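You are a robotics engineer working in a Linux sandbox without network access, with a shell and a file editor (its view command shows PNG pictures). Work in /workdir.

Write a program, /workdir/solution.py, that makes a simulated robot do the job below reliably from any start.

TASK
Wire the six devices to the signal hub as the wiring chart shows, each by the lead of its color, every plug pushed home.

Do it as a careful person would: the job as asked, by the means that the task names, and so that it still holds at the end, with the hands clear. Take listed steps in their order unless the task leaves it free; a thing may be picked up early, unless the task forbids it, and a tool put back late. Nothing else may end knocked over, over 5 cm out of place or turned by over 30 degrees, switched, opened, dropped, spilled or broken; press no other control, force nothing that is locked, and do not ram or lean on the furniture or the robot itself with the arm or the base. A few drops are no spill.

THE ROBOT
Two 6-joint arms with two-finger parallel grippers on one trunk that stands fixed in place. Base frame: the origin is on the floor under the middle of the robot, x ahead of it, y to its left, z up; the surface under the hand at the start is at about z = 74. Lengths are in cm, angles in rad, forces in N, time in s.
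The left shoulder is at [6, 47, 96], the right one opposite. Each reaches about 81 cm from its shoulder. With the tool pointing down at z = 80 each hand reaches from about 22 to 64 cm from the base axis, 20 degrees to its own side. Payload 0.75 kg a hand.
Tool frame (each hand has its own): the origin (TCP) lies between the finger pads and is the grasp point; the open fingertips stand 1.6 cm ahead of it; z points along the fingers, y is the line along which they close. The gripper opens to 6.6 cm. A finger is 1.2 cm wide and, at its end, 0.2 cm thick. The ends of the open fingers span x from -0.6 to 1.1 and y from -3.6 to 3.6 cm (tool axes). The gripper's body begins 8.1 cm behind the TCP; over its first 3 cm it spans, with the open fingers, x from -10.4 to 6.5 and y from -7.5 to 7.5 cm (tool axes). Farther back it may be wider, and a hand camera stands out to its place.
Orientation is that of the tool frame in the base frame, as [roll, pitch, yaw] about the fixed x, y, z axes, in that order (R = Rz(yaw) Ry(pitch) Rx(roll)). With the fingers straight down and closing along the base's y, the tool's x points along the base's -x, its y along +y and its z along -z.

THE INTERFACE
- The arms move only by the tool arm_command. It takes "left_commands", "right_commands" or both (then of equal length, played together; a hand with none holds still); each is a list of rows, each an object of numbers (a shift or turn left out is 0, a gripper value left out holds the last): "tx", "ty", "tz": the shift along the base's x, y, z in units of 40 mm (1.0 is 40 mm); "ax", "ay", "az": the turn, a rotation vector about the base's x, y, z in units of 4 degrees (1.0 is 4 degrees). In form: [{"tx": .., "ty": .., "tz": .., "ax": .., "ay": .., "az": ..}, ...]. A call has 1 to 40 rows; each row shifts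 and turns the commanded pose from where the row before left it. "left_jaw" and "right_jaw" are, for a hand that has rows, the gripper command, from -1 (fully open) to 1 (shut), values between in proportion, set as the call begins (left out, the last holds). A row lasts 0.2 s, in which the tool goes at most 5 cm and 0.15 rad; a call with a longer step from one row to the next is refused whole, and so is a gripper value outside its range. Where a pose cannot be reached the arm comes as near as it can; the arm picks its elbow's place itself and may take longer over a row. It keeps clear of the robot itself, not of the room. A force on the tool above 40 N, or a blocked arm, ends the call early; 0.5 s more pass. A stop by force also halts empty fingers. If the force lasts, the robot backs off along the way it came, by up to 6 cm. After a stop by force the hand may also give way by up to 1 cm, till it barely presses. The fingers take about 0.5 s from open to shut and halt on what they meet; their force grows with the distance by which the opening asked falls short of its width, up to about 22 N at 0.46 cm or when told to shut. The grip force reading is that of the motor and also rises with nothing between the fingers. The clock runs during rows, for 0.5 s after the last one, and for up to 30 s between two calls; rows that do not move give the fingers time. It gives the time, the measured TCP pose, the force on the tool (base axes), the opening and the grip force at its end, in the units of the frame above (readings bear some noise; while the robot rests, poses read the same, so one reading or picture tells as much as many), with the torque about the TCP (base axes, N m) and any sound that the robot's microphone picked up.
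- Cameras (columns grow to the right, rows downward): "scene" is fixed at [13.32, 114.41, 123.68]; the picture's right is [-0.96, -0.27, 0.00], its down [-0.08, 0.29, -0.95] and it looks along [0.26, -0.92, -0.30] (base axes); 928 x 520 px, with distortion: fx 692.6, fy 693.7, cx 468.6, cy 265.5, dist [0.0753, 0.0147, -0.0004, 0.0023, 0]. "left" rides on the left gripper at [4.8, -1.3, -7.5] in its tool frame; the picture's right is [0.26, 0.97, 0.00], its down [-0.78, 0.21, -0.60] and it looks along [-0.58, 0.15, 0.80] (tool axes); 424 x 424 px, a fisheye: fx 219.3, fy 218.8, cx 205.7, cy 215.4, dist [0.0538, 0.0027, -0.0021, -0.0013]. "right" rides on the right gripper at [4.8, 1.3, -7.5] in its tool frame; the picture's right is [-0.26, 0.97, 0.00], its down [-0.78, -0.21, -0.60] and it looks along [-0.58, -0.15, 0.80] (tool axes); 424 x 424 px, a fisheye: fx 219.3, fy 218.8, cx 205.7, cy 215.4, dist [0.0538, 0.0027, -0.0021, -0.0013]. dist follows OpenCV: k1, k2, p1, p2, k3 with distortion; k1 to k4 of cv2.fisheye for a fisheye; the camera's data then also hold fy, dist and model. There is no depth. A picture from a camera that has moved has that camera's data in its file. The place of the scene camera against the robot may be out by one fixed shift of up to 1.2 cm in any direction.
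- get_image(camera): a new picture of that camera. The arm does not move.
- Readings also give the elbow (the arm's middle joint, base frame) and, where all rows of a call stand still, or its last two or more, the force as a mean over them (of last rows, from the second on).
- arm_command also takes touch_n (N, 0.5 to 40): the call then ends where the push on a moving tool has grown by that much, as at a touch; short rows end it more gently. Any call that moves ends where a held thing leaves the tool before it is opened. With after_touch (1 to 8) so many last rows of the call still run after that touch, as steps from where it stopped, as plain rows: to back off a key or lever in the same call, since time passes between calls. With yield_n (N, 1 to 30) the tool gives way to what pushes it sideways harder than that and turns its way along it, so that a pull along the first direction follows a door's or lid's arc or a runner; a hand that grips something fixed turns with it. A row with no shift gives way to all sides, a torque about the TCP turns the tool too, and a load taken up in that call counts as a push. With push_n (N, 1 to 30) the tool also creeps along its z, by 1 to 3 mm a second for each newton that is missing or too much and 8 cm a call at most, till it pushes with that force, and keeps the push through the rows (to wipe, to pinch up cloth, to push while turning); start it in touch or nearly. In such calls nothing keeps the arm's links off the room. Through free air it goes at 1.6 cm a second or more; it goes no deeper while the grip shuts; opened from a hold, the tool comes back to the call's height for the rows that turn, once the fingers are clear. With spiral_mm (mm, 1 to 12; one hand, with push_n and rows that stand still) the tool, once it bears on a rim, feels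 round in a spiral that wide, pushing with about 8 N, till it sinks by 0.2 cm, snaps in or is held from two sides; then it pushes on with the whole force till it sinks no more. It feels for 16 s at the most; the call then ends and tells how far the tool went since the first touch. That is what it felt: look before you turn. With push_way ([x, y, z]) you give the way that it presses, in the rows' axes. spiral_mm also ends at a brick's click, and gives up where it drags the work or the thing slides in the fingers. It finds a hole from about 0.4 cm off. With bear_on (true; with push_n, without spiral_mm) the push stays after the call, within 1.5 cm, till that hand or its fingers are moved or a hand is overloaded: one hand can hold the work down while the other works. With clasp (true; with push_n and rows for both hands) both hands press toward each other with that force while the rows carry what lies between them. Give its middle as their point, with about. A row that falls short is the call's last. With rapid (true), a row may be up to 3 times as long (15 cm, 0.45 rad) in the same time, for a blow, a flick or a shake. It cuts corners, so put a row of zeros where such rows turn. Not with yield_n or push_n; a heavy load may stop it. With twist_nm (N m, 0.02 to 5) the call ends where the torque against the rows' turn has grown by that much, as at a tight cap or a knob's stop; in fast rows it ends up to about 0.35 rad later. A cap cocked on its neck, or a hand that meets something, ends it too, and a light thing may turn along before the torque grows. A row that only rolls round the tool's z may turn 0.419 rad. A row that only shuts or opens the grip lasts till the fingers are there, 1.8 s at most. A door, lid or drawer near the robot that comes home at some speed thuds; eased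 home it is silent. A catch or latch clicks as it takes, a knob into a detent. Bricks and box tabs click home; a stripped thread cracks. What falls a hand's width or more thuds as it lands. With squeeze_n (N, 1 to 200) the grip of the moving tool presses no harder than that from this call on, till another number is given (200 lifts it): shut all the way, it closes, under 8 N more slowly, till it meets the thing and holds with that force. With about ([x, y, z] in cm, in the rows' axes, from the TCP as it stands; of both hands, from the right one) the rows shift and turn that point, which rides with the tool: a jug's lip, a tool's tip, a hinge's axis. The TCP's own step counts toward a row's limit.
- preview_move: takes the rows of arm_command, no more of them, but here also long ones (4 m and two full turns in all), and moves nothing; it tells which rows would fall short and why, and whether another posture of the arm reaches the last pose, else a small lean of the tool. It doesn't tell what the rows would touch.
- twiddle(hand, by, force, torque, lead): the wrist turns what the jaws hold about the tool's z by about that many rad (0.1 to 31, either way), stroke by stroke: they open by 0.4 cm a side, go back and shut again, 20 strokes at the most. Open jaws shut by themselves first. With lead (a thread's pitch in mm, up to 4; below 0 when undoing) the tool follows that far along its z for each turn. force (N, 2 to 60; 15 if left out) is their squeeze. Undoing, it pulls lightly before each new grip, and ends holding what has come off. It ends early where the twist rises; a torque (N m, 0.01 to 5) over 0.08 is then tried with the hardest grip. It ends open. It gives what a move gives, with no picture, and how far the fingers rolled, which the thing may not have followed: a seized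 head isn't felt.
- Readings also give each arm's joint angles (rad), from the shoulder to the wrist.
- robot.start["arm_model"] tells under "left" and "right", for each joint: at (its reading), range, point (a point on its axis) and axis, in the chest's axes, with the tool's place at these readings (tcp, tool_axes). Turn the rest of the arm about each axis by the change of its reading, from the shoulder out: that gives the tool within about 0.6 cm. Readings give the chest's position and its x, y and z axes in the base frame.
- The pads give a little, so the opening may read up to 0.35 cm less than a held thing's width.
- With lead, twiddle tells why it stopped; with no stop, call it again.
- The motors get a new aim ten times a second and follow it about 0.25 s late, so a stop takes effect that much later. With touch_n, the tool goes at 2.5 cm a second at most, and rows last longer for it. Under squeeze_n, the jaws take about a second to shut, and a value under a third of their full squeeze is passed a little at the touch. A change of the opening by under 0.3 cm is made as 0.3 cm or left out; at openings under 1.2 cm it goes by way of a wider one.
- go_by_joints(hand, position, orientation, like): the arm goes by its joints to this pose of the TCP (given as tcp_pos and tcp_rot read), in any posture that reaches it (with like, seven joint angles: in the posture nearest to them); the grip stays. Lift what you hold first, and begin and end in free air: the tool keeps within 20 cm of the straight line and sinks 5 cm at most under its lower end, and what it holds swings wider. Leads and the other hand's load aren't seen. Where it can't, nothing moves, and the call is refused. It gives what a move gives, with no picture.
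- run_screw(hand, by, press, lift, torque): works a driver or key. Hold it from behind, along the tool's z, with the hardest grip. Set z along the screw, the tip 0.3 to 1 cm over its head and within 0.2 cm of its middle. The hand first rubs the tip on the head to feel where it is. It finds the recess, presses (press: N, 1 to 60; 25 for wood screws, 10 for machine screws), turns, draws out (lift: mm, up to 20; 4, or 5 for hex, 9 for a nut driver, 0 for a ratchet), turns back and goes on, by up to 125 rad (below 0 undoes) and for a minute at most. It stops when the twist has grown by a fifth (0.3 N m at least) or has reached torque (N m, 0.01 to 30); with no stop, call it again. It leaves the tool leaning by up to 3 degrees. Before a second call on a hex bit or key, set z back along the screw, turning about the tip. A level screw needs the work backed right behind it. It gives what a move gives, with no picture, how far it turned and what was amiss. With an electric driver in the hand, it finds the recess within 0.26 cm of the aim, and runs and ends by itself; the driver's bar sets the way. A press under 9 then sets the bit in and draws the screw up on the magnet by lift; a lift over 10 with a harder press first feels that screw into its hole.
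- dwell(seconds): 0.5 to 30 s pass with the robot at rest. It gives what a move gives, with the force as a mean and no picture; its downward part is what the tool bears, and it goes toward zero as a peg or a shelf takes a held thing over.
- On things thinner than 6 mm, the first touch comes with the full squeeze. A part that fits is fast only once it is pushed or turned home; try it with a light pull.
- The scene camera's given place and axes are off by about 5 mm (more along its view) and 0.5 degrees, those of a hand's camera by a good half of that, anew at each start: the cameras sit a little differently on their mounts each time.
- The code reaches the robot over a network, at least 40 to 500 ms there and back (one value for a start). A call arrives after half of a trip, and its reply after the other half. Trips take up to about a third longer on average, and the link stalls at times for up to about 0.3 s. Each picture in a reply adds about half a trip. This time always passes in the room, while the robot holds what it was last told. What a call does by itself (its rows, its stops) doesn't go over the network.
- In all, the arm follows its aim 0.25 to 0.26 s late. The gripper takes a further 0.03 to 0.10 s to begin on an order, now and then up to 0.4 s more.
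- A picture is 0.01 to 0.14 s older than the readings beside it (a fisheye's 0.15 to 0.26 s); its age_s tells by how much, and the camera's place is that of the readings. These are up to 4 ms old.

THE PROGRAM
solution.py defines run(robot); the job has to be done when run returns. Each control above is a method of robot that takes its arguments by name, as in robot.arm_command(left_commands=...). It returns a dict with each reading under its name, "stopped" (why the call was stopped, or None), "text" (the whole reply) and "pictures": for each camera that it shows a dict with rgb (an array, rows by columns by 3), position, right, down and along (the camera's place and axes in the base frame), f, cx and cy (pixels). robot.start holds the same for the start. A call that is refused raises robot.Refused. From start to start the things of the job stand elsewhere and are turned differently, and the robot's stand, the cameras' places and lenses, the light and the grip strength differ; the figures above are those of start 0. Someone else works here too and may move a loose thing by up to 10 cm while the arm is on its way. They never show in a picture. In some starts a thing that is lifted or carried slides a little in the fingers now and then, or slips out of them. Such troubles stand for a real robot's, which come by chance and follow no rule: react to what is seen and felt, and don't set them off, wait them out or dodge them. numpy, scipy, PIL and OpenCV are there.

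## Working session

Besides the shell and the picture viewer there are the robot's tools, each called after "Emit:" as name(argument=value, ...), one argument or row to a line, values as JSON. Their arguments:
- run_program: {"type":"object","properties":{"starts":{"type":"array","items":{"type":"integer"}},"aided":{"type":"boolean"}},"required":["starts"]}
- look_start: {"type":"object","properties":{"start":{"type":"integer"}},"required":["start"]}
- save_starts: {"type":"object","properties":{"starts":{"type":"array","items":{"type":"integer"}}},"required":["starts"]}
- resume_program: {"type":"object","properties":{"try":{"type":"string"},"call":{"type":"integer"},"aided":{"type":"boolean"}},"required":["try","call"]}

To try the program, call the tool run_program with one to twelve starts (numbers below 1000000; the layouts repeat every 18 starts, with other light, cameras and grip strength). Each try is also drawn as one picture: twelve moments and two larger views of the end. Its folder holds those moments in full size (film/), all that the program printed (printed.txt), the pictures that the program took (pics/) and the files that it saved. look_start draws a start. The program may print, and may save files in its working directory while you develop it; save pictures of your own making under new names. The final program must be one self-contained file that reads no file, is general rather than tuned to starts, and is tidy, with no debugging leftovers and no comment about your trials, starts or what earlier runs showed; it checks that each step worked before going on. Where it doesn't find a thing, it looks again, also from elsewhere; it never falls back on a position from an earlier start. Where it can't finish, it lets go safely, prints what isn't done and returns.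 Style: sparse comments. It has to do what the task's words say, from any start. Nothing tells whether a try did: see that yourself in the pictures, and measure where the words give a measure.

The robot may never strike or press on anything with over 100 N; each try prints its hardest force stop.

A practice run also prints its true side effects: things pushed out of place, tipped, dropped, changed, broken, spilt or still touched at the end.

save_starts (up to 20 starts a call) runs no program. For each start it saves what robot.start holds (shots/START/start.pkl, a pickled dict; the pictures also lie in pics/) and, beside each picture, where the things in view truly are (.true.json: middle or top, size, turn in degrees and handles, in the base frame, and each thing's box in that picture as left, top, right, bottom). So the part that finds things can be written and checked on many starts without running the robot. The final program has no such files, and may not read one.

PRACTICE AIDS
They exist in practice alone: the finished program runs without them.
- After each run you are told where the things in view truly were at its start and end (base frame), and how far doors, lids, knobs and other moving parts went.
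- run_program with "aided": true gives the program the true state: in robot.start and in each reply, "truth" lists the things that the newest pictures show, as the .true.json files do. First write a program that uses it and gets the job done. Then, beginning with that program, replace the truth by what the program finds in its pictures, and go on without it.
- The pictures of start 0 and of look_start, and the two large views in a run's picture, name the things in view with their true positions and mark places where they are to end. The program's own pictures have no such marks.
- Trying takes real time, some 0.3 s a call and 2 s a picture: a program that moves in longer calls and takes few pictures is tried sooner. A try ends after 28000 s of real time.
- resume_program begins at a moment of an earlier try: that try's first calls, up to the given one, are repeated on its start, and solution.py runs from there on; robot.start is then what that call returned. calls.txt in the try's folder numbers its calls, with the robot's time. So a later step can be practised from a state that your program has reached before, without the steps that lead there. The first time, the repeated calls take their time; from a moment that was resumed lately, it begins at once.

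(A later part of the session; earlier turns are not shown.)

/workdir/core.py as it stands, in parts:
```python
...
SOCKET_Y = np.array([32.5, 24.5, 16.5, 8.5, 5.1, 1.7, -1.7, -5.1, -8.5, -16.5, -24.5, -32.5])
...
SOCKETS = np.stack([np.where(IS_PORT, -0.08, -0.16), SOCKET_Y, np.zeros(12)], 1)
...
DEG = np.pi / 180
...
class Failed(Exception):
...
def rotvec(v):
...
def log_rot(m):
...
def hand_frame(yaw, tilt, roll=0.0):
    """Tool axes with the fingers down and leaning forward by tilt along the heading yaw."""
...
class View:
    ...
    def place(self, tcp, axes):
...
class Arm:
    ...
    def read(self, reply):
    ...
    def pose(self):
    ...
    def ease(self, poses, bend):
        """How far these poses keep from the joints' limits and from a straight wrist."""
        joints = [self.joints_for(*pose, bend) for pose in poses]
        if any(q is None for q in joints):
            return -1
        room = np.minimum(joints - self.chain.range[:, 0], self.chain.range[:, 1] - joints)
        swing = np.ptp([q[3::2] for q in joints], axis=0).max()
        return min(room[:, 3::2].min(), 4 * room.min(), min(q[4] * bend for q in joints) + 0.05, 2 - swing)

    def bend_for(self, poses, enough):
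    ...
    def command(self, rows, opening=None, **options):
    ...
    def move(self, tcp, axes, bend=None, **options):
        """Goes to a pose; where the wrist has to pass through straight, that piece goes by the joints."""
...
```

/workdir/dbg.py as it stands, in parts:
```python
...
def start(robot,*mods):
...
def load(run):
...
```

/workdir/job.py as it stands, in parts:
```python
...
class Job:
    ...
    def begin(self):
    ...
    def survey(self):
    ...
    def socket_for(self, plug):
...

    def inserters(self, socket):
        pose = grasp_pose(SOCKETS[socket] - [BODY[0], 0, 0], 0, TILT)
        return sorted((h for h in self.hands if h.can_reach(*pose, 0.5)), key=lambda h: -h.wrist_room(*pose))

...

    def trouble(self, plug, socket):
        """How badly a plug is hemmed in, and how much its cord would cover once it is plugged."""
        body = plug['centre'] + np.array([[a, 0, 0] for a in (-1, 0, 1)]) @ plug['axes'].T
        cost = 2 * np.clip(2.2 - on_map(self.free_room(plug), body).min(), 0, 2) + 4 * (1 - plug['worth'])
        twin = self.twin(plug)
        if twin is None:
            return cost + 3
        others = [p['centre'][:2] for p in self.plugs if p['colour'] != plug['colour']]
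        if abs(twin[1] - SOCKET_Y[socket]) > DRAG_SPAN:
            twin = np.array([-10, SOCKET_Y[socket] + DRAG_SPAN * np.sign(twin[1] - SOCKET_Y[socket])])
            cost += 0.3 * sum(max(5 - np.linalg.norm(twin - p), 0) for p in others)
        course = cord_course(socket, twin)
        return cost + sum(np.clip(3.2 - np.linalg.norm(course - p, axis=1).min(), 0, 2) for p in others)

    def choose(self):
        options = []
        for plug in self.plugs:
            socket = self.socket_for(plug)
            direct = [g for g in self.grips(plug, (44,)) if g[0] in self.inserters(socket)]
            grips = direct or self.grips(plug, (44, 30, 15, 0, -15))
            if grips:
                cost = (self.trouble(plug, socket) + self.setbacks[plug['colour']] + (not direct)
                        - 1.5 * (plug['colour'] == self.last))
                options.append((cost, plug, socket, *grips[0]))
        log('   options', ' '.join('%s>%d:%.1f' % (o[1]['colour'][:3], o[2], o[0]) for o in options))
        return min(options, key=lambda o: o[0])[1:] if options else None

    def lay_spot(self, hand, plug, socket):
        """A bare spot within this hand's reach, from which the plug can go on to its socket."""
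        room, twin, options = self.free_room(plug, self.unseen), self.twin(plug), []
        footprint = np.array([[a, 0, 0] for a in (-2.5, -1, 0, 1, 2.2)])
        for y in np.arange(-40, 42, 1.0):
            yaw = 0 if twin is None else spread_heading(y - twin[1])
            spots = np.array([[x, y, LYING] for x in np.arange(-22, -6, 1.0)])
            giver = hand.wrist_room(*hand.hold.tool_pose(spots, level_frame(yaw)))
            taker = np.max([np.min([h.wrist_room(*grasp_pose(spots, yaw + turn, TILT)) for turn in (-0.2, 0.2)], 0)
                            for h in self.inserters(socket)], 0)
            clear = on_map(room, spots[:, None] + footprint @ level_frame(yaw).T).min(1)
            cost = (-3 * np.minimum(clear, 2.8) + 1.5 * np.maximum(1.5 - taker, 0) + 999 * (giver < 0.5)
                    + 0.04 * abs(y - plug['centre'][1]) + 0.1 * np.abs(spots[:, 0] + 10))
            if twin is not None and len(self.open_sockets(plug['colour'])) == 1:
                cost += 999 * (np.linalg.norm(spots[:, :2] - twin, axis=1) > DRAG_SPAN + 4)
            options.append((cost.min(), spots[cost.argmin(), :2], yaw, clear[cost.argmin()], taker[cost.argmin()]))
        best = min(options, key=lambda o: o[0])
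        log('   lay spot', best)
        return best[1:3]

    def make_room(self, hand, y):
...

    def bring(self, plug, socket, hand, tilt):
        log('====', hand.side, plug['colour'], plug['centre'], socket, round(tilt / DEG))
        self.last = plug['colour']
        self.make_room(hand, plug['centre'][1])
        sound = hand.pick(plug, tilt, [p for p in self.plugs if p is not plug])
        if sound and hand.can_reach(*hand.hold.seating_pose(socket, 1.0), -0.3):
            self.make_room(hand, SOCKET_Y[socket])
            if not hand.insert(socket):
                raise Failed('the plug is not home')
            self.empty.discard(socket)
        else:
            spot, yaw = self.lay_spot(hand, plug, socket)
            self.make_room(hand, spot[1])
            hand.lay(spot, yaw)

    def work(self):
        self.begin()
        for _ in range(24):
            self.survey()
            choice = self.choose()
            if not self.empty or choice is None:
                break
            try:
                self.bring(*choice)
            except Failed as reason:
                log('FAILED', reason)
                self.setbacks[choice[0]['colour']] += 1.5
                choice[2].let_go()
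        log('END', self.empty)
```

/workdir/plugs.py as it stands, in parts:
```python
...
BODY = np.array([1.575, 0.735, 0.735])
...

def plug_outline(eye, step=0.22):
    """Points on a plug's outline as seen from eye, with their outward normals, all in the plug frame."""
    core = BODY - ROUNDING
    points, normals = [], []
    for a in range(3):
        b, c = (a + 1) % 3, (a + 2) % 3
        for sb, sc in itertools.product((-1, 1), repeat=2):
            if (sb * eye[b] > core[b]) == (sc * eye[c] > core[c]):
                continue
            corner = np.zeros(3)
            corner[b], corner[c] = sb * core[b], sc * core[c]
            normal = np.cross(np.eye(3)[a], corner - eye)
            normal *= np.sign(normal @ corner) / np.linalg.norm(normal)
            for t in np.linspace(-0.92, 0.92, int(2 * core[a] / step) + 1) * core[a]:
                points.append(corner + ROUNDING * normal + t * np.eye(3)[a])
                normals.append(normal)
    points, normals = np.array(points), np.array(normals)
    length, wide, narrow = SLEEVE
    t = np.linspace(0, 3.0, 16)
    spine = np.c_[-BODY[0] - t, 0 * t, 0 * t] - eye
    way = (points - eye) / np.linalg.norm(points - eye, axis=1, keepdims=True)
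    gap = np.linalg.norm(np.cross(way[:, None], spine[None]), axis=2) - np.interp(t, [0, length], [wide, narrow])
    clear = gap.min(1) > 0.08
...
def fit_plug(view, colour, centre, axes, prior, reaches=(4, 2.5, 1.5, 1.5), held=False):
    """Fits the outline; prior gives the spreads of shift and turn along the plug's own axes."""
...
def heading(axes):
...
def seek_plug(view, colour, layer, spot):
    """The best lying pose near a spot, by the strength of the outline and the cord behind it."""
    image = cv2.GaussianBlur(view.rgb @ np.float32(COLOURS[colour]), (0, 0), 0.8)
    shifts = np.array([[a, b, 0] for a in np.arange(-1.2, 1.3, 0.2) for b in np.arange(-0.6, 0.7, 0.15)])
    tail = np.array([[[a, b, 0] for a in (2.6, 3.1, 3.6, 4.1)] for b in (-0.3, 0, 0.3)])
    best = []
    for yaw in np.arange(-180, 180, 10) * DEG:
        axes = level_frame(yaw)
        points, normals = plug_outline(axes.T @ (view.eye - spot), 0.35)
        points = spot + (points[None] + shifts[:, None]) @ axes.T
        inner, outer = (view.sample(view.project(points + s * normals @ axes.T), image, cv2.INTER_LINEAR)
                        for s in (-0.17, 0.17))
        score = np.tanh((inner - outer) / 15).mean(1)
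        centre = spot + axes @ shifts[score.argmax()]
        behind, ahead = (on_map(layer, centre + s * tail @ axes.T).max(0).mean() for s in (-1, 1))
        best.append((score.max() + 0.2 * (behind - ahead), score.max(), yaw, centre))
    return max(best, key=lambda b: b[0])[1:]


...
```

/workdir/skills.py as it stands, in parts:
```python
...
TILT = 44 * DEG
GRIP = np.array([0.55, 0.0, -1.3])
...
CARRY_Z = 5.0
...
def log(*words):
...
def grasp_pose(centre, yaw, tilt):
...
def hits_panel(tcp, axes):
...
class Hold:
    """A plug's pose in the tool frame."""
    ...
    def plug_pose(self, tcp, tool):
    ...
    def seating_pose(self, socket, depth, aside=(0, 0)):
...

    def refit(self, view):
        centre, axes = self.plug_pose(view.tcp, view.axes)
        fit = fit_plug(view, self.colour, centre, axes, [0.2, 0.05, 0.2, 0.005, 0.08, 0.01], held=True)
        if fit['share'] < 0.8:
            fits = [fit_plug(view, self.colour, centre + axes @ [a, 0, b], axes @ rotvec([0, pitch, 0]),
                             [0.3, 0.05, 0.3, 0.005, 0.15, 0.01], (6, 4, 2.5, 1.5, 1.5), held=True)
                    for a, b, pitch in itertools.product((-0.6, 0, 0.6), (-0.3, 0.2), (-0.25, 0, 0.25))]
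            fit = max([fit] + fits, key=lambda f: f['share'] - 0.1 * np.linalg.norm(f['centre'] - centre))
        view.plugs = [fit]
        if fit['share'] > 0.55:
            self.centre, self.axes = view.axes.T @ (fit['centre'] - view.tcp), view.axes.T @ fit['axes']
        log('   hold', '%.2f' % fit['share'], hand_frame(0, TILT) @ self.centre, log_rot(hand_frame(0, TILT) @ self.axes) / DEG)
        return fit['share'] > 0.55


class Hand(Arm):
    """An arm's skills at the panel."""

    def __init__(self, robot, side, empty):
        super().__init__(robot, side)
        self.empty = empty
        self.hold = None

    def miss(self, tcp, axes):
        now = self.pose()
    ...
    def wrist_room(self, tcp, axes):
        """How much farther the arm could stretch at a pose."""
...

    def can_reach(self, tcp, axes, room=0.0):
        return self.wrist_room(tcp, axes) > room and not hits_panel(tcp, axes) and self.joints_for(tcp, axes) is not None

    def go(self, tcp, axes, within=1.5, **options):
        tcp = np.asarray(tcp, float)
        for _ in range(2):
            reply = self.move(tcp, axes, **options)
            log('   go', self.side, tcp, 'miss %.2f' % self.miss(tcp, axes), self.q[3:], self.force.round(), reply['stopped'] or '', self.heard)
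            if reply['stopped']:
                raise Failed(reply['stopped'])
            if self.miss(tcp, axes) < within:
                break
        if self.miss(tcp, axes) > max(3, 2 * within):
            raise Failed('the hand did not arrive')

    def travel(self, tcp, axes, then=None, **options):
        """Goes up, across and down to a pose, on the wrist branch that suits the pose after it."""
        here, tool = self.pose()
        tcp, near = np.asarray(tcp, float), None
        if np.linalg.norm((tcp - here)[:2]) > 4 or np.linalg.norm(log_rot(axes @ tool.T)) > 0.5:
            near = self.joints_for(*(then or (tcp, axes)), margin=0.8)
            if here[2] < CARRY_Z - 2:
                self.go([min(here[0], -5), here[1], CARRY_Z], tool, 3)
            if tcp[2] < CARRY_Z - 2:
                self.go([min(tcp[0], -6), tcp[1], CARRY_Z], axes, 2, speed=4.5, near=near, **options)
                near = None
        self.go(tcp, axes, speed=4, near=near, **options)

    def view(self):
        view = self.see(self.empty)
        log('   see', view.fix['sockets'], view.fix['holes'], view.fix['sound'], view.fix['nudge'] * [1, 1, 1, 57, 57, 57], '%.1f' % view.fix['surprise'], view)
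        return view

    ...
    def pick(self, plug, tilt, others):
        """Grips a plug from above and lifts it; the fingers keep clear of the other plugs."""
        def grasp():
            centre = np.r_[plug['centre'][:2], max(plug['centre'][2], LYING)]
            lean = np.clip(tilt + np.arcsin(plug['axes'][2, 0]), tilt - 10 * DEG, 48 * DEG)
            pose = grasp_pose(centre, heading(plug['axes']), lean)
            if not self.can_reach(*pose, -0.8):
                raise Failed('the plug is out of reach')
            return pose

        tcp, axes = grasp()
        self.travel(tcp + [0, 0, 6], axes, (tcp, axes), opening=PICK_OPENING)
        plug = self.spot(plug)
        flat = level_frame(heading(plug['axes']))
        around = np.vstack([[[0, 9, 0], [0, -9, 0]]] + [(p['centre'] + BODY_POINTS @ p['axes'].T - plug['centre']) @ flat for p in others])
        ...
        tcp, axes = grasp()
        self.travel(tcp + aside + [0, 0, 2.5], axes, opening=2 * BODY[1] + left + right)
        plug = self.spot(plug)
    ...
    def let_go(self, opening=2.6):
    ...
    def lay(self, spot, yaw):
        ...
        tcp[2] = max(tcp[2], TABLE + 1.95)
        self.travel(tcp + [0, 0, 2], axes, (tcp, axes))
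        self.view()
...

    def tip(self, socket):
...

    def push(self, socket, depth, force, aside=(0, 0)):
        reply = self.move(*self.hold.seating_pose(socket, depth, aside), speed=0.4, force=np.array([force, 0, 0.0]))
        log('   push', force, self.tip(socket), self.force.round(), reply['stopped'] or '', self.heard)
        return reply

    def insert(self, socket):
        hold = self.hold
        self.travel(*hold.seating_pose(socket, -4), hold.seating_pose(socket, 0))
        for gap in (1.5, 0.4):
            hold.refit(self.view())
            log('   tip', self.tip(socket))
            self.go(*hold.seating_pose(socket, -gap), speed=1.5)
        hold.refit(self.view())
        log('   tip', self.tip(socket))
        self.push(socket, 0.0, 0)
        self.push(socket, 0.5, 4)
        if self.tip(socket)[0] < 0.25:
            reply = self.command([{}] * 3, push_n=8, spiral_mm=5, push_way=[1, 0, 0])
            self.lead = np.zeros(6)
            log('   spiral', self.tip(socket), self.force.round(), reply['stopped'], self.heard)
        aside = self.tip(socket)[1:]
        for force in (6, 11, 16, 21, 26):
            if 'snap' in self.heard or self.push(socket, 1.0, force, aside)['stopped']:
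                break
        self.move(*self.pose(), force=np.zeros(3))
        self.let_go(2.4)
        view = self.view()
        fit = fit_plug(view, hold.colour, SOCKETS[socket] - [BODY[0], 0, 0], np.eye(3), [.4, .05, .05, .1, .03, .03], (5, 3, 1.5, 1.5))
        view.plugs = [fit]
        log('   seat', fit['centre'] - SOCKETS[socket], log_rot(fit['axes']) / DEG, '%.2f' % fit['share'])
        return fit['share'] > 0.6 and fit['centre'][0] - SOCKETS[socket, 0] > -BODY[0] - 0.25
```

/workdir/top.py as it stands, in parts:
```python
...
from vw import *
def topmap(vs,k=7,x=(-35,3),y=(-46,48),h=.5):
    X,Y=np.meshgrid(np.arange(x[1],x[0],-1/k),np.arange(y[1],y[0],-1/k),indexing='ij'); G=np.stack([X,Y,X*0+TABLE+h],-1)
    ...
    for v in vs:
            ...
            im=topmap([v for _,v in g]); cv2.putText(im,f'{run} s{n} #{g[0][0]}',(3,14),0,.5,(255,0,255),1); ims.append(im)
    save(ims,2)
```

View /workdir/tmp/m.png

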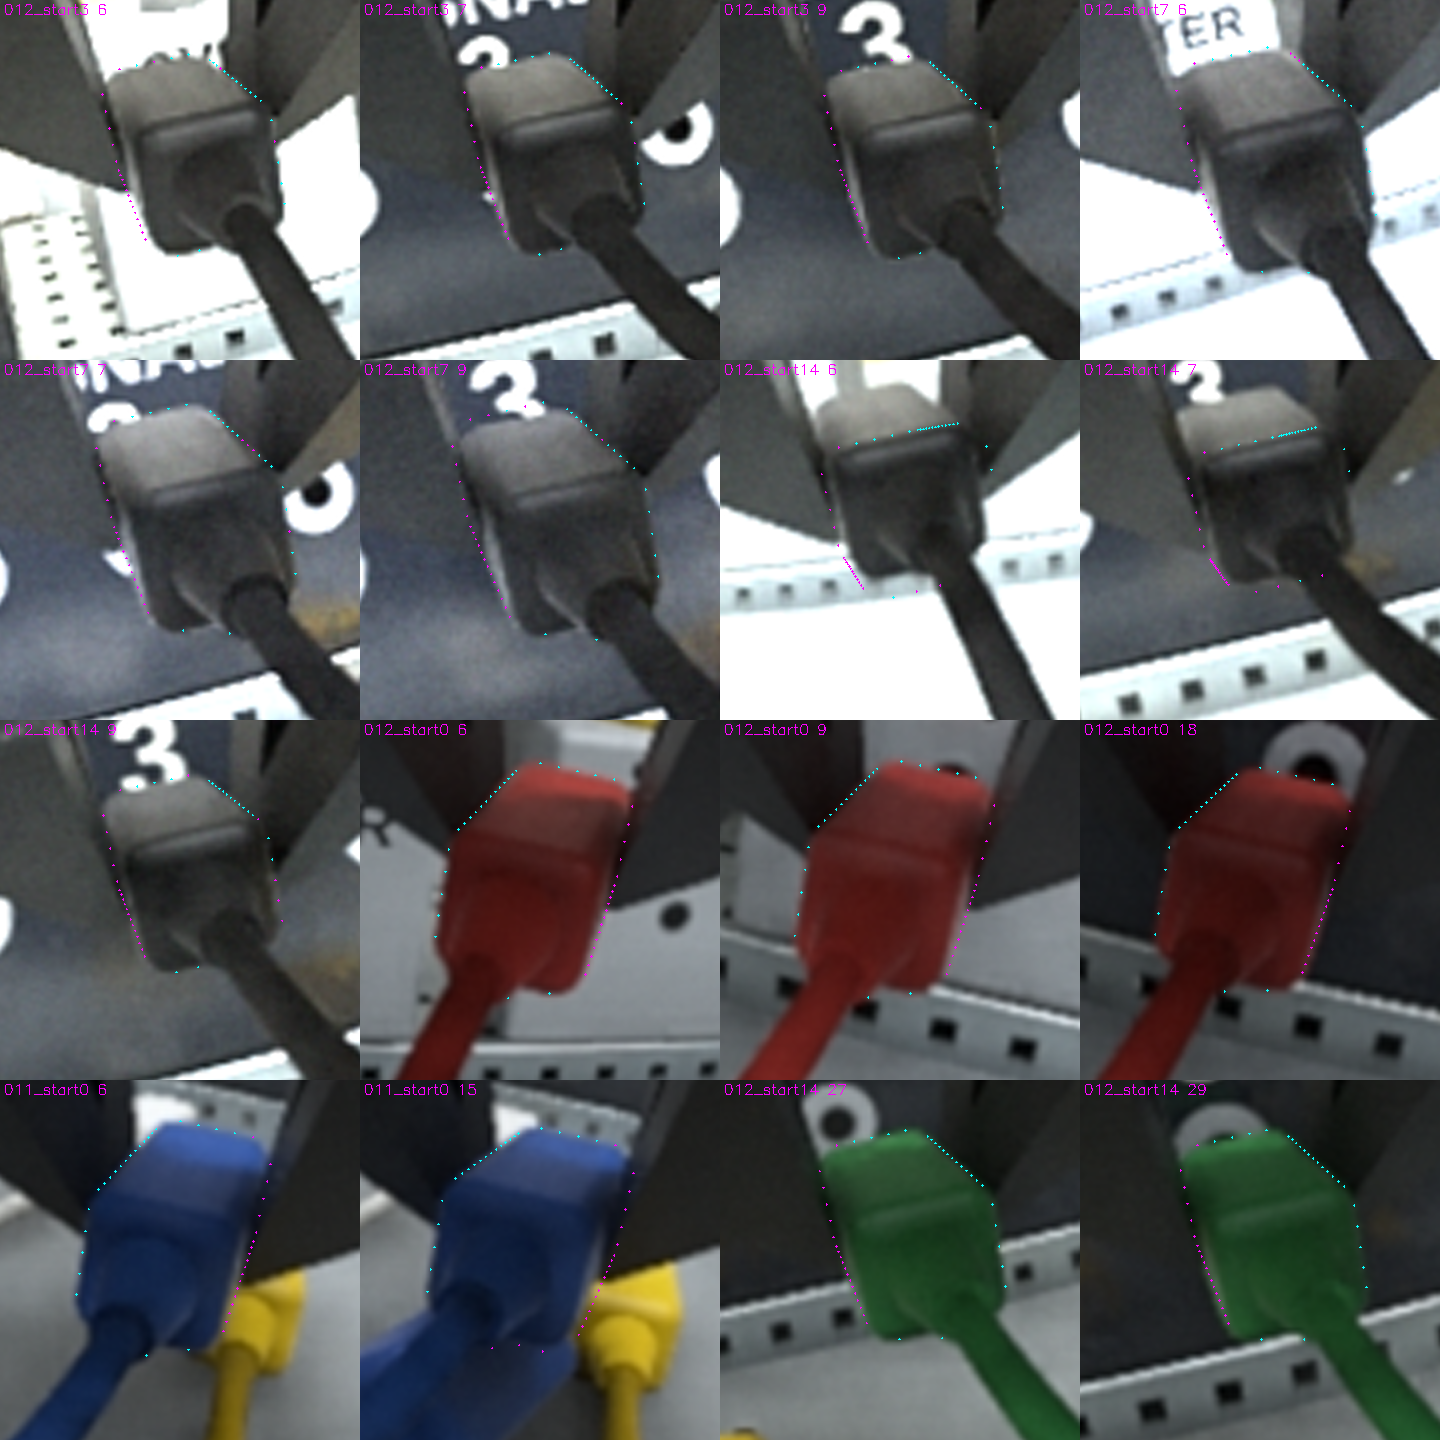

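```bash
cd /workdir; python3 - <<'E'
s=open('core.py').read()
s=s.replace("""        swing = np.ptp([q[3::2] for q in joints], axis=0).max()
        return min(room[:, 3::2].min(), 4 * room.min(), min(q[4] * bend for q in joints) + 0.05, 2 - swing)
""","""        swing = np.ptp([q[3] for q in joints + [self.q] * int(self.q[4] * bend > 0)])
        return min(room[:, 3::2].min(), 4 * room.min(), min(q[4] * bend for q in joints) + 0.05, 3.2 - swing)
""")
open('core.py','w').write(s)
s=open('plugs.py').read()
s=s.replace("def plug_outline(eye, step=0.22):","def plug_outline(eye, step=0.17):")
s=s.replace("""            for t in np.linspace(-0.92, 0.92, int(2 * core[a] / step) + 1) * core[a]:
""","""            length = 2 * core[a] * np.linalg.norm((corner - eye)[[b, c]]) / np.linalg.norm(corner - eye)
            for t in np.linspace(-0.92, 0.92, int(length / step) + 2) * core[a]:
""")
s=s.replace("(view.eye - spot), 0.35)","(view.eye - spot), 0.33)")
open('plugs.py','w').write(s)

s=open('skills.py').read()
a=s.index("    def refit(self"); b=s.index("class Hand(Arm)")
s=s[:a]+'''    def refit(self, view):
        """Looks how the plug sits between the fingers; False where it is not found there."""
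        centre, axes = self.plug_pose(view.tcp, view.axes)

        def attempt(shift, pitch, loose):
            fit = fit_plug(view, self.colour, centre + axes @ shift, axes @ rotvec([0, pitch, 0]),
                           [0.1 * loose, 0.04, 0.2, 0.005, 0.05 * loose, 0.01], held=True)
            top_seen = (fit['axes'].T @ (view.eye - fit['centre']))[2] > BODY[2] + 0.9
            fit['worth'] = fit['share'] * top_seen - 0.15 * np.linalg.norm(fit['centre'] - centre)
            return fit

        fits = [attempt([0, 0, up], 0, 1) for up in (0, 0.2, -0.2)]
        if max(f['worth'] for f in fits) < 0.78:
            fits += [attempt([ahead, 0, up], pitch, 2.5) for ahead, up, pitch
                     in itertools.product((-0.6, 0.6), (-0.5, -0.2, 0.1, 0.4), (-0.3, -0.15, 0, 0.12))]
        fit = max(fits, key=lambda f: f['worth'])
        view.plugs = [fit]
        if fit['worth'] > 0.55:
            self.centre, self.axes = view.axes.T @ (fit['centre'] - view.tcp), view.axes.T @ fit['axes']
        log('   hold', '%.2f' % fit['share'], len(fits), hand_frame(0, TILT) @ self.centre, log_rot(hand_frame(0, TILT) @ self.axes) / DEG)
        return fit['worth'] > 0.55


'''+s[b:]
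a=s.index("    def can_reach(self"); b=s.index("    def go(self")
s=s[:a]+'''    def can_reach(self, poses, room=0.0, ease=0.2):
        return (all(self.wrist_room(*pose) > room and not hits_panel(*pose) for pose in poses)
                and any(self.ease(poses, bend) > ease for bend in (1, -1)))

'''+s[b:]
a=s.index("    def travel(self"); b=s.index("    def view(self")
s=s[:a]+'''    def travel(self, tcp, axes, then=(), **options):
        """Goes up, across and down to a pose, with the wrist bent as suits the poses after it."""
        here, tool = self.pose()
        tcp = np.asarray(tcp, float)
        bend = self.bend_for([(tcp, axes), *then], 0.25)
        if np.linalg.norm((tcp - here)[:2]) > 4 or np.linalg.norm(log_rot(axes @ tool.T)) > 0.5 or bend * self.q[4] < 0:
            if here[2] < CARRY_Z - 2:
                self.go([min(here[0], -5), here[1], CARRY_Z], tool, 3)
            if tcp[2] < CARRY_Z - 2:
                self.go([min(tcp[0], -6), tcp[1], CARRY_Z], axes, 2, speed=4.5, bend=bend, **options)
        self.go(tcp, axes, speed=4, bend=bend, **options)

'''+s[b:]
s=s.replace("if not self.can_reach(*pose, -0.8):","if not self.can_reach([pose], -0.8, 0.05):")
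s=s.replace("self.travel(tcp + [0, 0, 6], axes, (tcp, axes), opening","self.travel(tcp + [0, 0, 6], axes, [(tcp, axes)], opening")
s=s.replace("self.travel(tcp + aside + [0, 0, 2.5], axes, opening","self.travel(tcp + aside + [0, 0, 2.5], axes, [(tcp, axes)], opening")
s=s.replace("self.travel(tcp + [0, 0, 2], axes, (tcp, axes))","self.travel(tcp + [0, 0, 2], axes, [(tcp, axes)])")
a=s.index("    def push(self")
s=s[:a]+'''    def push(self, socket, depth, force, aside=(0, 0)):
        reply = self.move(*self.hold.seating_pose(socket, depth, aside), speed=0.4, force=np.array([force, 0, 0.0]))
        log('   push', force, self.tip(socket), self.force.round(), (reply['stopped'] or '')[:60], self.heard)
        return reply['stopped']

    def holding(self):
        return self.hold is not None and self.opening > 1.0

    def press_home(self, socket):
        """Feels the pin into the hole and pushes ever harder till the plug snaps in."""
        self.push(socket, 0.0, 0)
        self.push(socket, 0.4, 2)
        for feel, forces in ((self.tip(socket)[0] < 0.25, (8, 14)), (True, (8, 14, 20, 26))):
            if feel and 'snap' not in self.heard and self.holding():
                self.move(*self.pose(), force=np.zeros(3))
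                reply = self.command([{}] * 3, push_n=8, spiral_mm=6, push_way=[1, 0, 0])
                self.lead = np.zeros(6)
                log('   spiral', self.tip(socket), self.force.round(), reply['time'], (reply['stopped'] or '')[30:70], self.heard)
            aside = self.tip(socket)[1:]
            for force in forces:
                if 'snap' in self.heard or not self.holding() or self.push(socket, 1.0, force, aside):
                    break
            if 'snap' in self.heard:
                return True
        return False

    def insert(self, socket):
        hold = self.hold
        self.travel(*hold.seating_pose(socket, -3.5), [hold.seating_pose(socket, 0)])
        for gap in (1.3, 0.5, None):
            if not hold.refit(self.view()) or not self.can_reach([hold.seating_pose(socket, 1.0)], -0.5, 0.05):
                raise Failed('the plug has slid in the fingers')
            log('   tip', self.tip(socket))
            if gap:
                self.go(*hold.seating_pose(socket, -gap), speed=1.5)
        snapped = self.press_home(socket)
        self.move(*self.pose(), force=np.zeros(3))
        if not snapped:
            self.go(self.pose()[0] - [3, 0, 0], self.pose()[1], 3, speed=1)
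            raise Failed('the plug did not go in')
        self.empty.discard(socket)
        self.let_go(2.4)
        view = self.view()
        fit = fit_plug(view, hold.colour, SOCKETS[socket] - [BODY[0], 0, 0], np.eye(3), [.4, .05, .05, .1, .03, .03], (5, 3, 1.5, 1.5))
        view.plugs = [fit]
        log('   seat', fit['centre'] - SOCKETS[socket], log_rot(fit['axes']) / DEG, '%.2f' % fit['share'])
'''
open('skills.py','w').write(s)

s=open('job.py').read()
a=s.index("    def inserters(self"); b=s.index("    def trouble(self")
s=s[:a]+'''    def can_insert(self, hand, socket, tilt=TILT):
        return hand.can_reach([grasp_pose(SOCKETS[socket] - [BODY[0], 0, 0], 0, tilt)], 0.5)

    def grip_for(self, plug, socket):
        """The hand and tilt to take a plug with, and whether that hand can go on to the socket."""
        for direct, tilts in ((True, (44, 47, 40, 34, 28)), (False, (44, 34, 22, 10, -10))):
            for tilt in np.array(tilts) * DEG:
                tcp, axes = grasp_pose(plug['centre'], heading(plug['axes']), tilt)
                for hand in sorted(self.hands, key=lambda h: -h.wrist_room(tcp, axes)):
                    if (hand.can_reach([(tcp, axes), (tcp + [0, 0, 7], axes)])
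                            and (not direct or self.can_insert(hand, socket, tilt))):
                        return hand, tilt, direct

'''+s[b:]
s=s.replace("""            direct = [g for g in self.grips(plug, (44,)) if g[0] in self.inserters(socket)]
            grips = direct or self.grips(plug, (44, 30, 15, 0, -15))
            if grips:
                cost = (self.trouble(plug, socket) + self.setbacks[plug['colour']] + (not direct)
                        - 1.5 * (plug['colour'] == self.last))
                options.append((cost, plug, socket, *grips[0]))
""","""            grip = self.grip_for(plug, socket)
            if grip:
                cost = (self.trouble(plug, socket) + self.setbacks[plug['colour']] + (not grip[2])
                        - 1.5 * (plug['colour'] == self.last))
                options.append((cost, plug, socket, *grip[:2]))
""")
s=s.replace("""        footprint =""","""        takers = [h for h in self.hands if self.can_insert(h, socket)] or self.hands
        footprint =""")
s=s.replace("for h in self.inserters(socket)], 0)","for h in takers], 0)")
a=s.index("    def bring(self")
s=s[:a]+'''    def bring(self, plug, socket, hand, tilt):
        """Takes a plug to its socket; where that cannot be done in one go, lays it down in a better place."""
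        log('====', hand.side, plug['colour'], plug['centre'], socket, round(tilt / DEG))
        self.last = plug['colour']
        try:
            self.make_room(hand, plug['centre'][1])
            clean = hand.pick(plug, tilt, [p for p in self.plugs if p is not plug])
            if clean and hand.can_reach([hand.hold.seating_pose(socket, 1.0)], -0.3, 0.1):
                self.make_room(hand, SOCKET_Y[socket])
                hand.insert(socket)
                return
        except Failed as reason:
            log('FAILED', reason)
            self.setbacks[plug['colour']] += 1.5
        if hand.holding():
            spot, yaw = self.lay_spot(hand, plug, socket)
            self.make_room(hand, spot[1])
            hand.lay(spot, yaw)
        else:
            hand.let_go()

    def work(self):
        self.begin()
        for _ in range(26):
            try:
                self.survey()
                choice = self.choose()
                if choice is None:
                    break
                self.bring(*choice)
            except Failed as reason:
                log('FAILED2', reason)
                for hand in self.hands:
                    if hand.opening < 6:
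                        hand.let_go()
        log('END', self.empty)
'''
open('job.py','w').write(s)
E
cat > t2.py <<'E'
import dbg,pickle,time,job,skills
from job import *
job.log=skills.log=print
class R: pass
r=R(); r.start=pickle.load(open('shots/0/start.pkl','rb'))
J=Job(r); V=dbg.load('012_start0')
for h,v in zip(J.hands,V[2:4]):
    h.rest=lambda *a:None; h.view=lambda v=v:v
t=time.time(); J.survey(); c=J.choose(); print(time.time()-t,c[0]['colour'],c[1:])
for p in J.plugs:
    g=J.grip_for(p,J.socket_for(p)); h=g[0]; print(p['colour'],h.side,round(g[1]/DEG),g[2])
    if not g[2]:
        t,R_=grasp_pose(p['centre'],0,TILT); h.hold=Hold('x',R_.T@(p['centre']-t),R_.T); J.lay_spot(h,p,J.socket_for(p))
print([[h.side for h in J.hands if J.can_insert(h,s)] for s in range(12)])
for run,idx,col in (('012_start3',(6,9),'black'),('012_start14',(6,7,9),'black'),('012_start0',(6,),'red')):
    V=dbg.load(run)
    for i in idx: T=hand_frame(0,TILT).T; Hold(col,T@GRIP,T).refit(V[i])
E
python3 t2.py
cat > rep.sh <<'E'
#!/bin/bash
# rep.sh RUN : one line per action
for d in runs/$1_start*; do echo "--- $d"; python3 - $d <<'P'
import sys,re
out=[]
for l in open(sys.argv[1]+'/log.txt'):
    w=l.replace('[',' ').replace(']',' ').split()
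    if l.startswith('===='): out.append('%s %s(%.0f,%.0f)>%s@%s'%(w[1][0],w[2],float(w[3]),float(w[4]),w[6],w[7]))
    elif not out: continue
    elif l.startswith('FAILED'): out[-1]+=' !!'+l.strip()[6:70]
    elif w[:1]==['spiral']: out[-1]+=' sp'+('*' if 'snap' in l else '')
    elif w[:1]==['push'] and 'snap' in l: out[-1]+=' p'+w[1]+'*'
    elif w[:1]==['seat']: out[-1]+=' seat %s/%s'%(w[1],w[-1])
    elif w[:2]==['lay','spot']: out[-1]+=' lay'+re.sub(r'\s+','',re.search(r'\[(.*?)\]',l).group(0))
    elif l.startswith(('END','Traceback')) or re.match(r'\S*(Error|Failed|Refused)',l): out.append(l.strip()[:150])
print('; '.join(out))
P
done
E
chmod +x rep.sh
```

```text
SURVEY blu(-4,38,-17|1.0) blu(-6,30,-16|1.0) red(-6,22,-26|1.0) red(-10,14,-26|1.0) whi(-6,3,-7|1.0) yel(-14,-1,3|1.0) whi(-7,-5,-1|1.0) yel(-12,-9,10|1.0) bla(-10,-16,20|1.0) bla(-8,-23,20|1.0) gre(-6,-28,4|1.0) gre(-5,-36,5|1.0)
   options red>4:2.6 red>2:0.0 yel>3:1.0 yel>0:3.3 gre>11:1.9 gre>7:4.8 blu>10:4.3 blu>8:4.8 whi>6:3.9 whi>9:5.7 bla>1:4.1 bla>5:3.7
2.4584550857543945 red (2, <skills.Hand object at 0x7f879fb57e00>, 0.767944870877505)
red left 44 True
red left 44 True
yellow right 44 False
   lay spot (-7.421420146274348, array([-13.,   8.]), 0.03093337744740863, 3.1387653052465536, 11.928230116171918)
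yellow left 44 True
green right 44 True
green right 44 True
blue left 44 False
   lay spot (-2.878011730593135, array([-18., -14.]), -0.6981317007977318, 1.8181497520232504, 10.074574839815746)
blue left 44 False
   lay spot (-2.5740308614904155, array([-18., -14.]), -0.6981317007977318, 1.8181497520232504, 10.074574839815746)
white left 44 True
white right 44 True
black right 44 False
   lay spot (-6.9405586477605, array([-13.,   9.]), 0.6981317007977318, 2.741479677065131, 3.503512748274069)
black right 44 True
[['left'], ['left'], ['left'], ['left'], ['left'], ['left', 'right'], ['left', 'right'], ['right'], ['right'], ['right'], ['right'], ['right']]
   hold 0.81 35 [ 0.31  0.03 -1.19] [-0.01  1.43 -0.45]
   hold 0.95 3 [ 0.53 -0.02 -1.26] [ 0.02  0.33 -0.66]
   hold 0.71 35 [ 0.62  0.02 -1.  ] [ 0.1   1.25 -0.68]
   hold 0.81 35 [ 0.63  0.   -0.96] [ 0.14  1.01 -0.75]
   hold 0.67 35 [ 0.52  0.   -0.94] [ 0.06  2.08 -0.3 ]
   hold 1.00 3 [ 0.46  0.02 -1.37] [ 0.01 -2.33  0.19]
```

Emit:
run_program(
  starts=[0,3,7,14],
)

```text
start 0: the program ran to its end; ended at 946 s after 493 calls; force stops 0; side effects: none; picture: runs/013_start0/film.png
truly, at the start (base frame, cm): yellow lead middle [27.2, -10.6, 74.4]; yellow plug middle [38.4, -4.9, 74.7], turned -86.0 degrees; yellow plug middle [39.9, -13.1, 74.7], turned -81.0 degrees; black lead middle [31.7, -27.6, 74.3]; black plug middle [41.6, -19.6, 74.7], turned -70.0 degrees; black plug middle [44.4, -27.1, 74.7], turned -70.0 degrees; red lead middle [33.2, 19.4, 74.3]; red plug middle [45.7, 17.6, 74.7], turned -117.0 degrees; red plug middle [42.1, 10.4, 74.7], turned -117.0 degrees; white lead middle [33.8, -3.9, 74.3]; white plug middle [46.4, -1.5, 74.7], turned -97.0 degrees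; white plug middle [45.0, -9.4, 74.7], turned -92.0 degrees; blue lead middle [35.6, 33.9, 74.3]; blue plug middle [48.3, 34.1, 74.7], turned -108.0 degrees; blue plug middle [45.8, 26.4, 74.7], turned -108.0 degrees; green lead middle [34.6, -37.2, 74.3]
truly, at the end (base frame, cm): yellow lead middle [40.7, 15.3, 77.0]; yellow plug middle [50.4, 4.5, 78.4], turned -114.0 degrees; yellow plug middle [50.4, 28.4, 78.5], turned -89.0 degrees; black lead middle [44.0, 6.0, 77.5]; black plug middle [50.3, 20.4, 78.5], turned 61.0 degrees; black plug middle [50.2, -2.3, 78.4], turned -91.0 degrees; red lead middle [39.6, 10.0, 76.0]; red plug middle [50.4, 12.5, 78.5], turned -90.0 degrees; red plug middle [50.3, 1.2, 78.4], turned -92.0 degrees; white lead middle [38.5, -4.8, 76.1]; white plug middle [50.3, -5.7, 78.5], turned -91.0 degrees; white plug middle [43.3, 5.6, 75.4], turned -30.0 degrees; blue lead middle [39.6, -18.1, 77.1]; blue plug middle [50.3, -28.4, 78.5], turned 86.0 degrees; blue plug middle [50.1, -12.4, 78.5], turned 87.0 degrees; green lead middle [40.7, -20.7, 77.7]

start 3: the program ran to its end; ended at 943 s after 582 calls; force stops 6, the hardest at 40 N; side effects: hub yellow lead b is still touched; picture: runs/013_start3/film.png
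truly, at the start (base frame, cm): yellow lead middle [34.5, -16.7, 74.4]; yellow plug middle [47.0, -14.3, 74.7], turned -95.0 degrees; yellow plug middle [45.9, -22.3, 74.7], turned -98.0 degrees; black lead middle [31.7, -14.0, 74.3]; black plug middle [43.8, -10.4, 74.7], turned -92.0 degrees; black plug middle [43.7, -18.4, 74.7], turned -93.0 degrees; red lead middle [32.6, 19.0, 74.5]; red plug middle [45.4, 19.8, 74.8], turned -103.0 degrees; red plug middle [43.2, 12.1, 74.7], turned -107.0 degrees; white lead middle [33.2, -2.1, 74.3]; white plug middle [44.9, 2.8, 74.7], turned -86.0 degrees; white plug middle [45.5, -5.2, 74.7], turned -86.0 degrees; blue lead middle [35.1, 25.4, 74.3]; blue plug middle [44.8, 33.3, 74.7], turned -71.0 degrees; blue plug middle [48.0, 25.9, 74.7], turned -71.0 degrees; green lead middle [39.3, -45.5, 74.3]
truly, at the end (base frame, cm): yellow lead middle [39.5, 23.5, 77.8]; yellow plug middle [50.3, 28.5, 78.5], turned -90.0 degrees; yellow plug middle [40.3, 30.6, 78.5], turned 101.0 degrees; black lead middle [41.9, 8.7, 77.3]; black plug middle [50.3, 20.5, 78.5], turned -91.0 degrees; black plug middle [50.2, -2.3, 78.4], turned -91.0 degrees; red lead middle [41.3, 17.0, 76.7]; red plug middle [50.2, 12.5, 78.4], turned -91.0 degrees; red plug middle [43.4, 24.6, 75.5], turned -100.0 degrees; white lead middle [38.9, -10.3, 76.3]; white plug middle [45.5, -1.9, 75.8], turned -50.0 degrees; white plug middle [50.3, -20.5, 78.6], turned -91.0 degrees; blue lead middle [39.1, -19.7, 75.9]; blue plug middle [50.4, -12.5, 78.5], turned -90.0 degrees; blue plug middle [50.3, -28.5, 78.4], turned -90.0 degrees; green lead middle [39.8, -20.4, 75.7]

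start 7: the program ran to its end; ended at 1165 s after 567 calls; force stops 0; side effects: none; picture: runs/013_start7/film.png
truly, at the start (base frame, cm): yellow lead middle [36.1, -9.4, 74.3]; yellow plug middle [48.4, -6.4, 74.7], turned -95.0 degrees; yellow plug middle [47.8, -14.3, 74.7], turned -95.0 degrees; black lead middle [28.4, -22.7, 74.3]; black plug middle [40.8, -19.7, 74.7], turned -95.0 degrees; black plug middle [40.1, -27.7, 74.7], turned -95.0 degrees; red lead middle [32.9, 14.8, 74.3]; red plug middle [44.5, 19.9, 74.7], turned -85.0 degrees; red plug middle [45.2, 12.0, 74.7], turned -85.0 degrees; white lead middle [27.0, -2.7, 74.4]; white plug middle [39.9, -0.7, 74.7], turned -100.0 degrees; white plug middle [37.9, -8.9, 74.8], turned -98.0 degrees; blue lead middle [26.1, 30.2, 74.3]; blue plug middle [38.5, 32.8, 74.7], turned -97.0 degrees; blue plug middle [37.5, 24.8, 74.7], turned -97.0 degrees; green lead middle [40.4, -47.3, 74.3]
truly, at the end (base frame, cm): yellow lead middle [43.0, 18.8, 75.8]; yellow plug middle [42.0, 27.2, 75.1], turned -61.0 degrees; yellow plug middle [50.3, 28.4, 78.5], turned 92.0 degrees; black lead middle [38.9, 18.5, 76.2]; black plug middle [50.4, 20.5, 78.5], turned -89.0 degrees; black plug middle [46.3, 11.0, 75.3], turned -82.0 degrees; red lead middle [40.3, 10.3, 75.5]; red plug middle [50.4, 12.5, 78.5], turned -90.0 degrees; red plug middle [50.3, 1.2, 78.4], turned -92.0 degrees; white lead middle [44.0, -2.8, 77.5]; white plug middle [37.7, 6.0, 75.0], turned -106.0 degrees; white plug middle [50.3, -20.3, 78.5], turned -97.0 degrees; blue lead middle [38.9, -19.9, 76.6]; blue plug middle [50.3, -28.5, 78.5], turned 90.0 degrees; blue plug middle [50.4, -12.5, 78.5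], turned -15.0 degrees; green lead middle [39.8, -45.9, 74.3]

start 14: the program ran to its end; ended at 788 s after 493 calls; force stops 2, the hardest at 40 N; side effects: none; picture: runs/013_start14/film.png
truly, at the start (base frame, cm): yellow lead middle [33.1, -6.1, 74.4]; yellow plug middle [45.6, -5.7, 74.7], turned -107.0 degrees; yellow plug middle [43.8, -13.2, 74.7], turned -106.0 degrees; black lead middle [27.2, -25.0, 74.3]; black plug middle [37.7, -17.9, 74.7], turned -74.0 degrees; black plug middle [39.9, -25.6, 74.7], turned -74.0 degrees; red lead middle [29.4, 16.6, 74.5]; red plug middle [41.8, 19.7, 74.8], turned -94.0 degrees; red plug middle [41.1, 11.8, 74.7], turned -95.0 degrees; white lead middle [33.1, 2.5, 74.4]; white plug middle [46.5, 6.3, 74.7], turned -86.0 degrees; white plug middle [43.6, -1.1, 74.8], turned -83.0 degrees; blue lead middle [31.8, 23.9, 74.3]; blue plug middle [39.2, 34.3, 74.7], turned -54.0 degrees; blue plug middle [43.9, 27.8, 74.7], turned -54.0 degrees; green lead middle [31.0, -37.5, 74.3]
truly, at the end (base frame, cm): yellow lead middle [46.3, 15.5, 78.3]; yellow plug middle [50.3, 28.3, 78.4], turned -85.0 degrees; yellow plug middle [41.7, 20.3, 75.6], turned 53.0 degrees; black lead middle [46.0, 15.3, 79.0]; black plug middle [50.2, 20.6, 78.6], turned -92.0 degrees; black plug middle [50.3, -1.9, 78.5], turned -100.0 degrees; red lead middle [43.0, 13.3, 77.1]; red plug middle [50.4, 12.5, 78.4], turned -90.0 degrees; red plug middle [50.3, 1.3, 78.4], turned -95.0 degrees; white lead middle [45.4, -0.9, 77.9]; white plug middle [50.3, 17.9, 75.4], turned -45.0 degrees; white plug middle [50.3, -20.2, 78.5], turned -100.0 degrees; blue lead middle [38.9, -20.3, 76.3]; blue plug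 middle [50.4, -12.5, 78.5], turned -90.0 degrees; blue plug middle [50.3, -28.5, 78.5], turned -91.0 degrees; green lead middle [45.4, 8.6, 78.0]
```

```bash
cd /workdir; ./rep.sh 013
```

```text
--- runs/013_start0
l red(-6,22)>2@44 sp* seat -1.54/1.00; r yellow(-12,-9)>3@44 lay[-10.,8.]; l blue(-4,38)>8@44 lay[-13.,-10.]; l blue(-9,25)>8@44 lay[-15.,12.]; r blue(-15,12)>8@44 sp* seat -1.63/1.00; l red(-4,12)>4@44 sp sp* seat -1.71/1.00; l yellow(-10,8)>0@44 sp* seat -1.6/1.00; l yellow(-12,2)>3@40 sp* seat -1.69/0.98; r green(-5,-36)>11@44 p14* seat -1.55/1.00; r black(-8,-23)>5@44 sp* seat -1.57/0.41; r blue(-6,-12)>10@44 p8* seat -1.56/1.00; r white(-6,3)>6@44 sp* seat -1.28/0.81; r white(-7,-6)>9@44 !! the plug has slid in the fingers lay[-10.,3.]; r green(-6,-28)>7@44 sp* seat -1.65/1.00; r black(-7,-9)>1@44 lay[-17.,7.] !!2 stopped in row 7 (right hand): the arm was blocked; the comman; r black(-11,-14)>1@44 lay[-17.,4.]; l black(-16,1)>1@44 lay[-7.,22.]; l black(-7,22)>1@44 p14* seat -1.6/1.00; r white(-9,9)>9@40 !! the plug is not where it was; r white(-9,9)>9@40 !! the plug is not where it was; END {9}
--- runs/013_start14
r green(-9,-35)>11@44 p8* seat -1.52/0.98; l red(-11,16)>4@44 sp sp !! the plug did not go in lay[-10.,16.]; r black(-12,-22)>5@44 sp* seat -1.47/0.54; r green(-10,-27)>7@44 sp* seat -1.58/0.96; l red(-10,16)>4@44 sp* seat -1.67/0.98; l white(-6,10)>6@44 lay[-16.,8.]; r white(-9,3)>9@44 sp* seat -1.68/0.98; r white(-13,10)>6@44 sp* seat -1.77/1.00; l red(-10,21)>2@44 sp* seat -1.5/1.00; r yellow(-8,-9)>3@44 lay[-10.,6.] !!2 the hand did not arrive; l yellow(-5,-2)>3@44 !! stopped in row 2 (left hand): the force on the tool passed its  lay[-10.,18.]; l black(-8,-3)>1@44 !! stopped in row 5 (left hand): the force on the tool passed its  lay[-7.,8.];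 l black(-5,7)>1@44 sp* seat -1.48/0.98; l blue(-8,32)>10@44 lay[-11.,-10.]; l blue(-15,24)>8@44 lay[-17.,-4.]; r blue(-12,-9)>10@44 p14* seat -1.55/1.00; r blue(-16,-3)>8@47 sp* seat -1.72/1.00; l yellow(-9,20)>0@44 sp p14* seat -1.68/0.98; END {3}
--- runs/013_start3
l red(-7,24)>2@44 sp* seat -1.49/1.00; r black(-8,-14)>5@44 sp* seat -1.38/0.74; l black(-8,-6)>1@44 p14* seat -1.53/1.00; l blue(-4,30)>10@44 lay[-17.,-8.]; r blue(-17,-8)>10@44 sp !! stopped in row 4 (right hand): the force on the tool passed its lay[-10.,-17.]; r blue(-10,-17)>10@44 p8* seat -1.48/1.00; r green(-0,-39)>11@44 !! it found no way there; nothing moved lay[-10.,-39.] !!2 it found no way there; nothing moved; r green(-4,-36)>11@44 !! it found no way there; nothing moved lay[-10.,-39.] !!2 it found no way there; nothing moved; l yellow(-7,-6)>0@40 sp* seat -1.57/1.00; r white(-7,-1)>9@44 !! the plug has slid in the fingers lay[-10.,-22.]; r red(-5,15)>4@40 !! the plug is out of reach; r red(-5,15)>4@40 !! stopped in row 4 (right hand): the force on the tool passed its lay[-10.,-13.]; r white(-7,7)>6@44 !! the plug is out of reach; r white(-7,7)>6@44 !! the plug is out of reach; l yellow(-10,-5)>3@40 !! the plug has slid in the fingers lay[-10.,25.]; r blue(-12,11)>8@44 sp* seat -1.6/1.00; l yellow(-9,27)>3@44 lay[-10.,29.]; l yellow(-9,29)>3@44 !! the plug is not where it was; l yellow(-9,29)>3@44 !! the plug is not where it was; r green(-4,-32)>7@44 sp* seat -1.61/1.00; r white(-7,7)>6@44 sp sp !! the plug did not go in lay[-10.,-1.]; r white(-10,-19)>9@44 sp* seat -1.52/1.00; l yellow(-10,29)>3@44 lay[-10.,31.]; l yellow(-9,32)>3@44 !! the plug is not where it was; l yellow(-10,31)>3@44 lay[-10.,34.] !!2 it found no way there; nothing moved; l yellow(-12,31)>3@44 sp sp !! the plug did not go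 in lay[-10.,34.]; END {3, 4, 6, 11}
--- runs/013_start7
r black(-12,-24)>5@44 sp* seat -1.52/0.64; l red(-7,16)>4@44 sp* seat -1.6/1.00; l red(-7,24)>2@44 sp* seat -1.52/1.00; r yellow(-4,-10)>3@44 lay[-12.,-1.]; r yellow(-4,-2)>3@44 lay[-10.,9.]; l yellow(-11,4)>3@44 lay[-10.,20.]; l yellow(-10,20)>0@44 sp !! the plug did not go in; l black(-17,19)>1@44 sp* seat -1.59/0.96; r green(-3,-34)>11@44 !! it found no way there; nothing moved lay[-10.,-34.] !!2 it found no way there; nothing moved; r green(-4,-32)>11@44 !! it found no way there; nothing moved lay[-10.,-32.] !!2 it found no way there; nothing moved; l blue(-14,37)>8@44 lay[-10.,-5.]; r blue(-10,-5)>10@44 sp* seat -1.6/1.00; r blue(-16,13)>8@44 sp* seat -1.64/1.00; l white(-12,6)>9@44 lay[-10.,0.]; r white(-8,-1)>9@44 sp* seat -1.59/0.94; l white(-7,7)>6@22 lay[-11.,6.]; r white(-8,6)>6@44 !! the plug is not where it was; r white(-8,6)>6@44 lay[-10.,0.]; l yellow(-12,25)>0@40 sp sp !! the plug did not go in lay[-10.,31.]; l white(-13,9)>6@10 !! the plug is out of reach; l white(-14,9)>6@10 !! the grip missed; l white(-14,8)>6@10 !! the plug is out of reach; l yellow(-10,31)>0@44 lay[-10.,35.] !!2 it found no way there; nothing moved; l yellow(-12,33)>0@44 lay[-10.,36.] !!2 it found no way there; nothing moved; l yellow(-14,32)>0@44 p8* seat -1.56/1.00; l yellow(-8,30)>3@44 lay[-10.,32.]; END {3, 6, 7, 11}
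```

```bash
cd /workdir; sed -i 's/save(ims,2)/save(ims,3)/; s/k=7,x=(-35,3)/k=6,x=(-30,3)/' top.py; rm -f tmp/m.png; python3 top.py 013_start0 0,2,3,4,5,6,7,8,10,11,12,13,14,15,16,17,18,20
```

```text
(no output)
```

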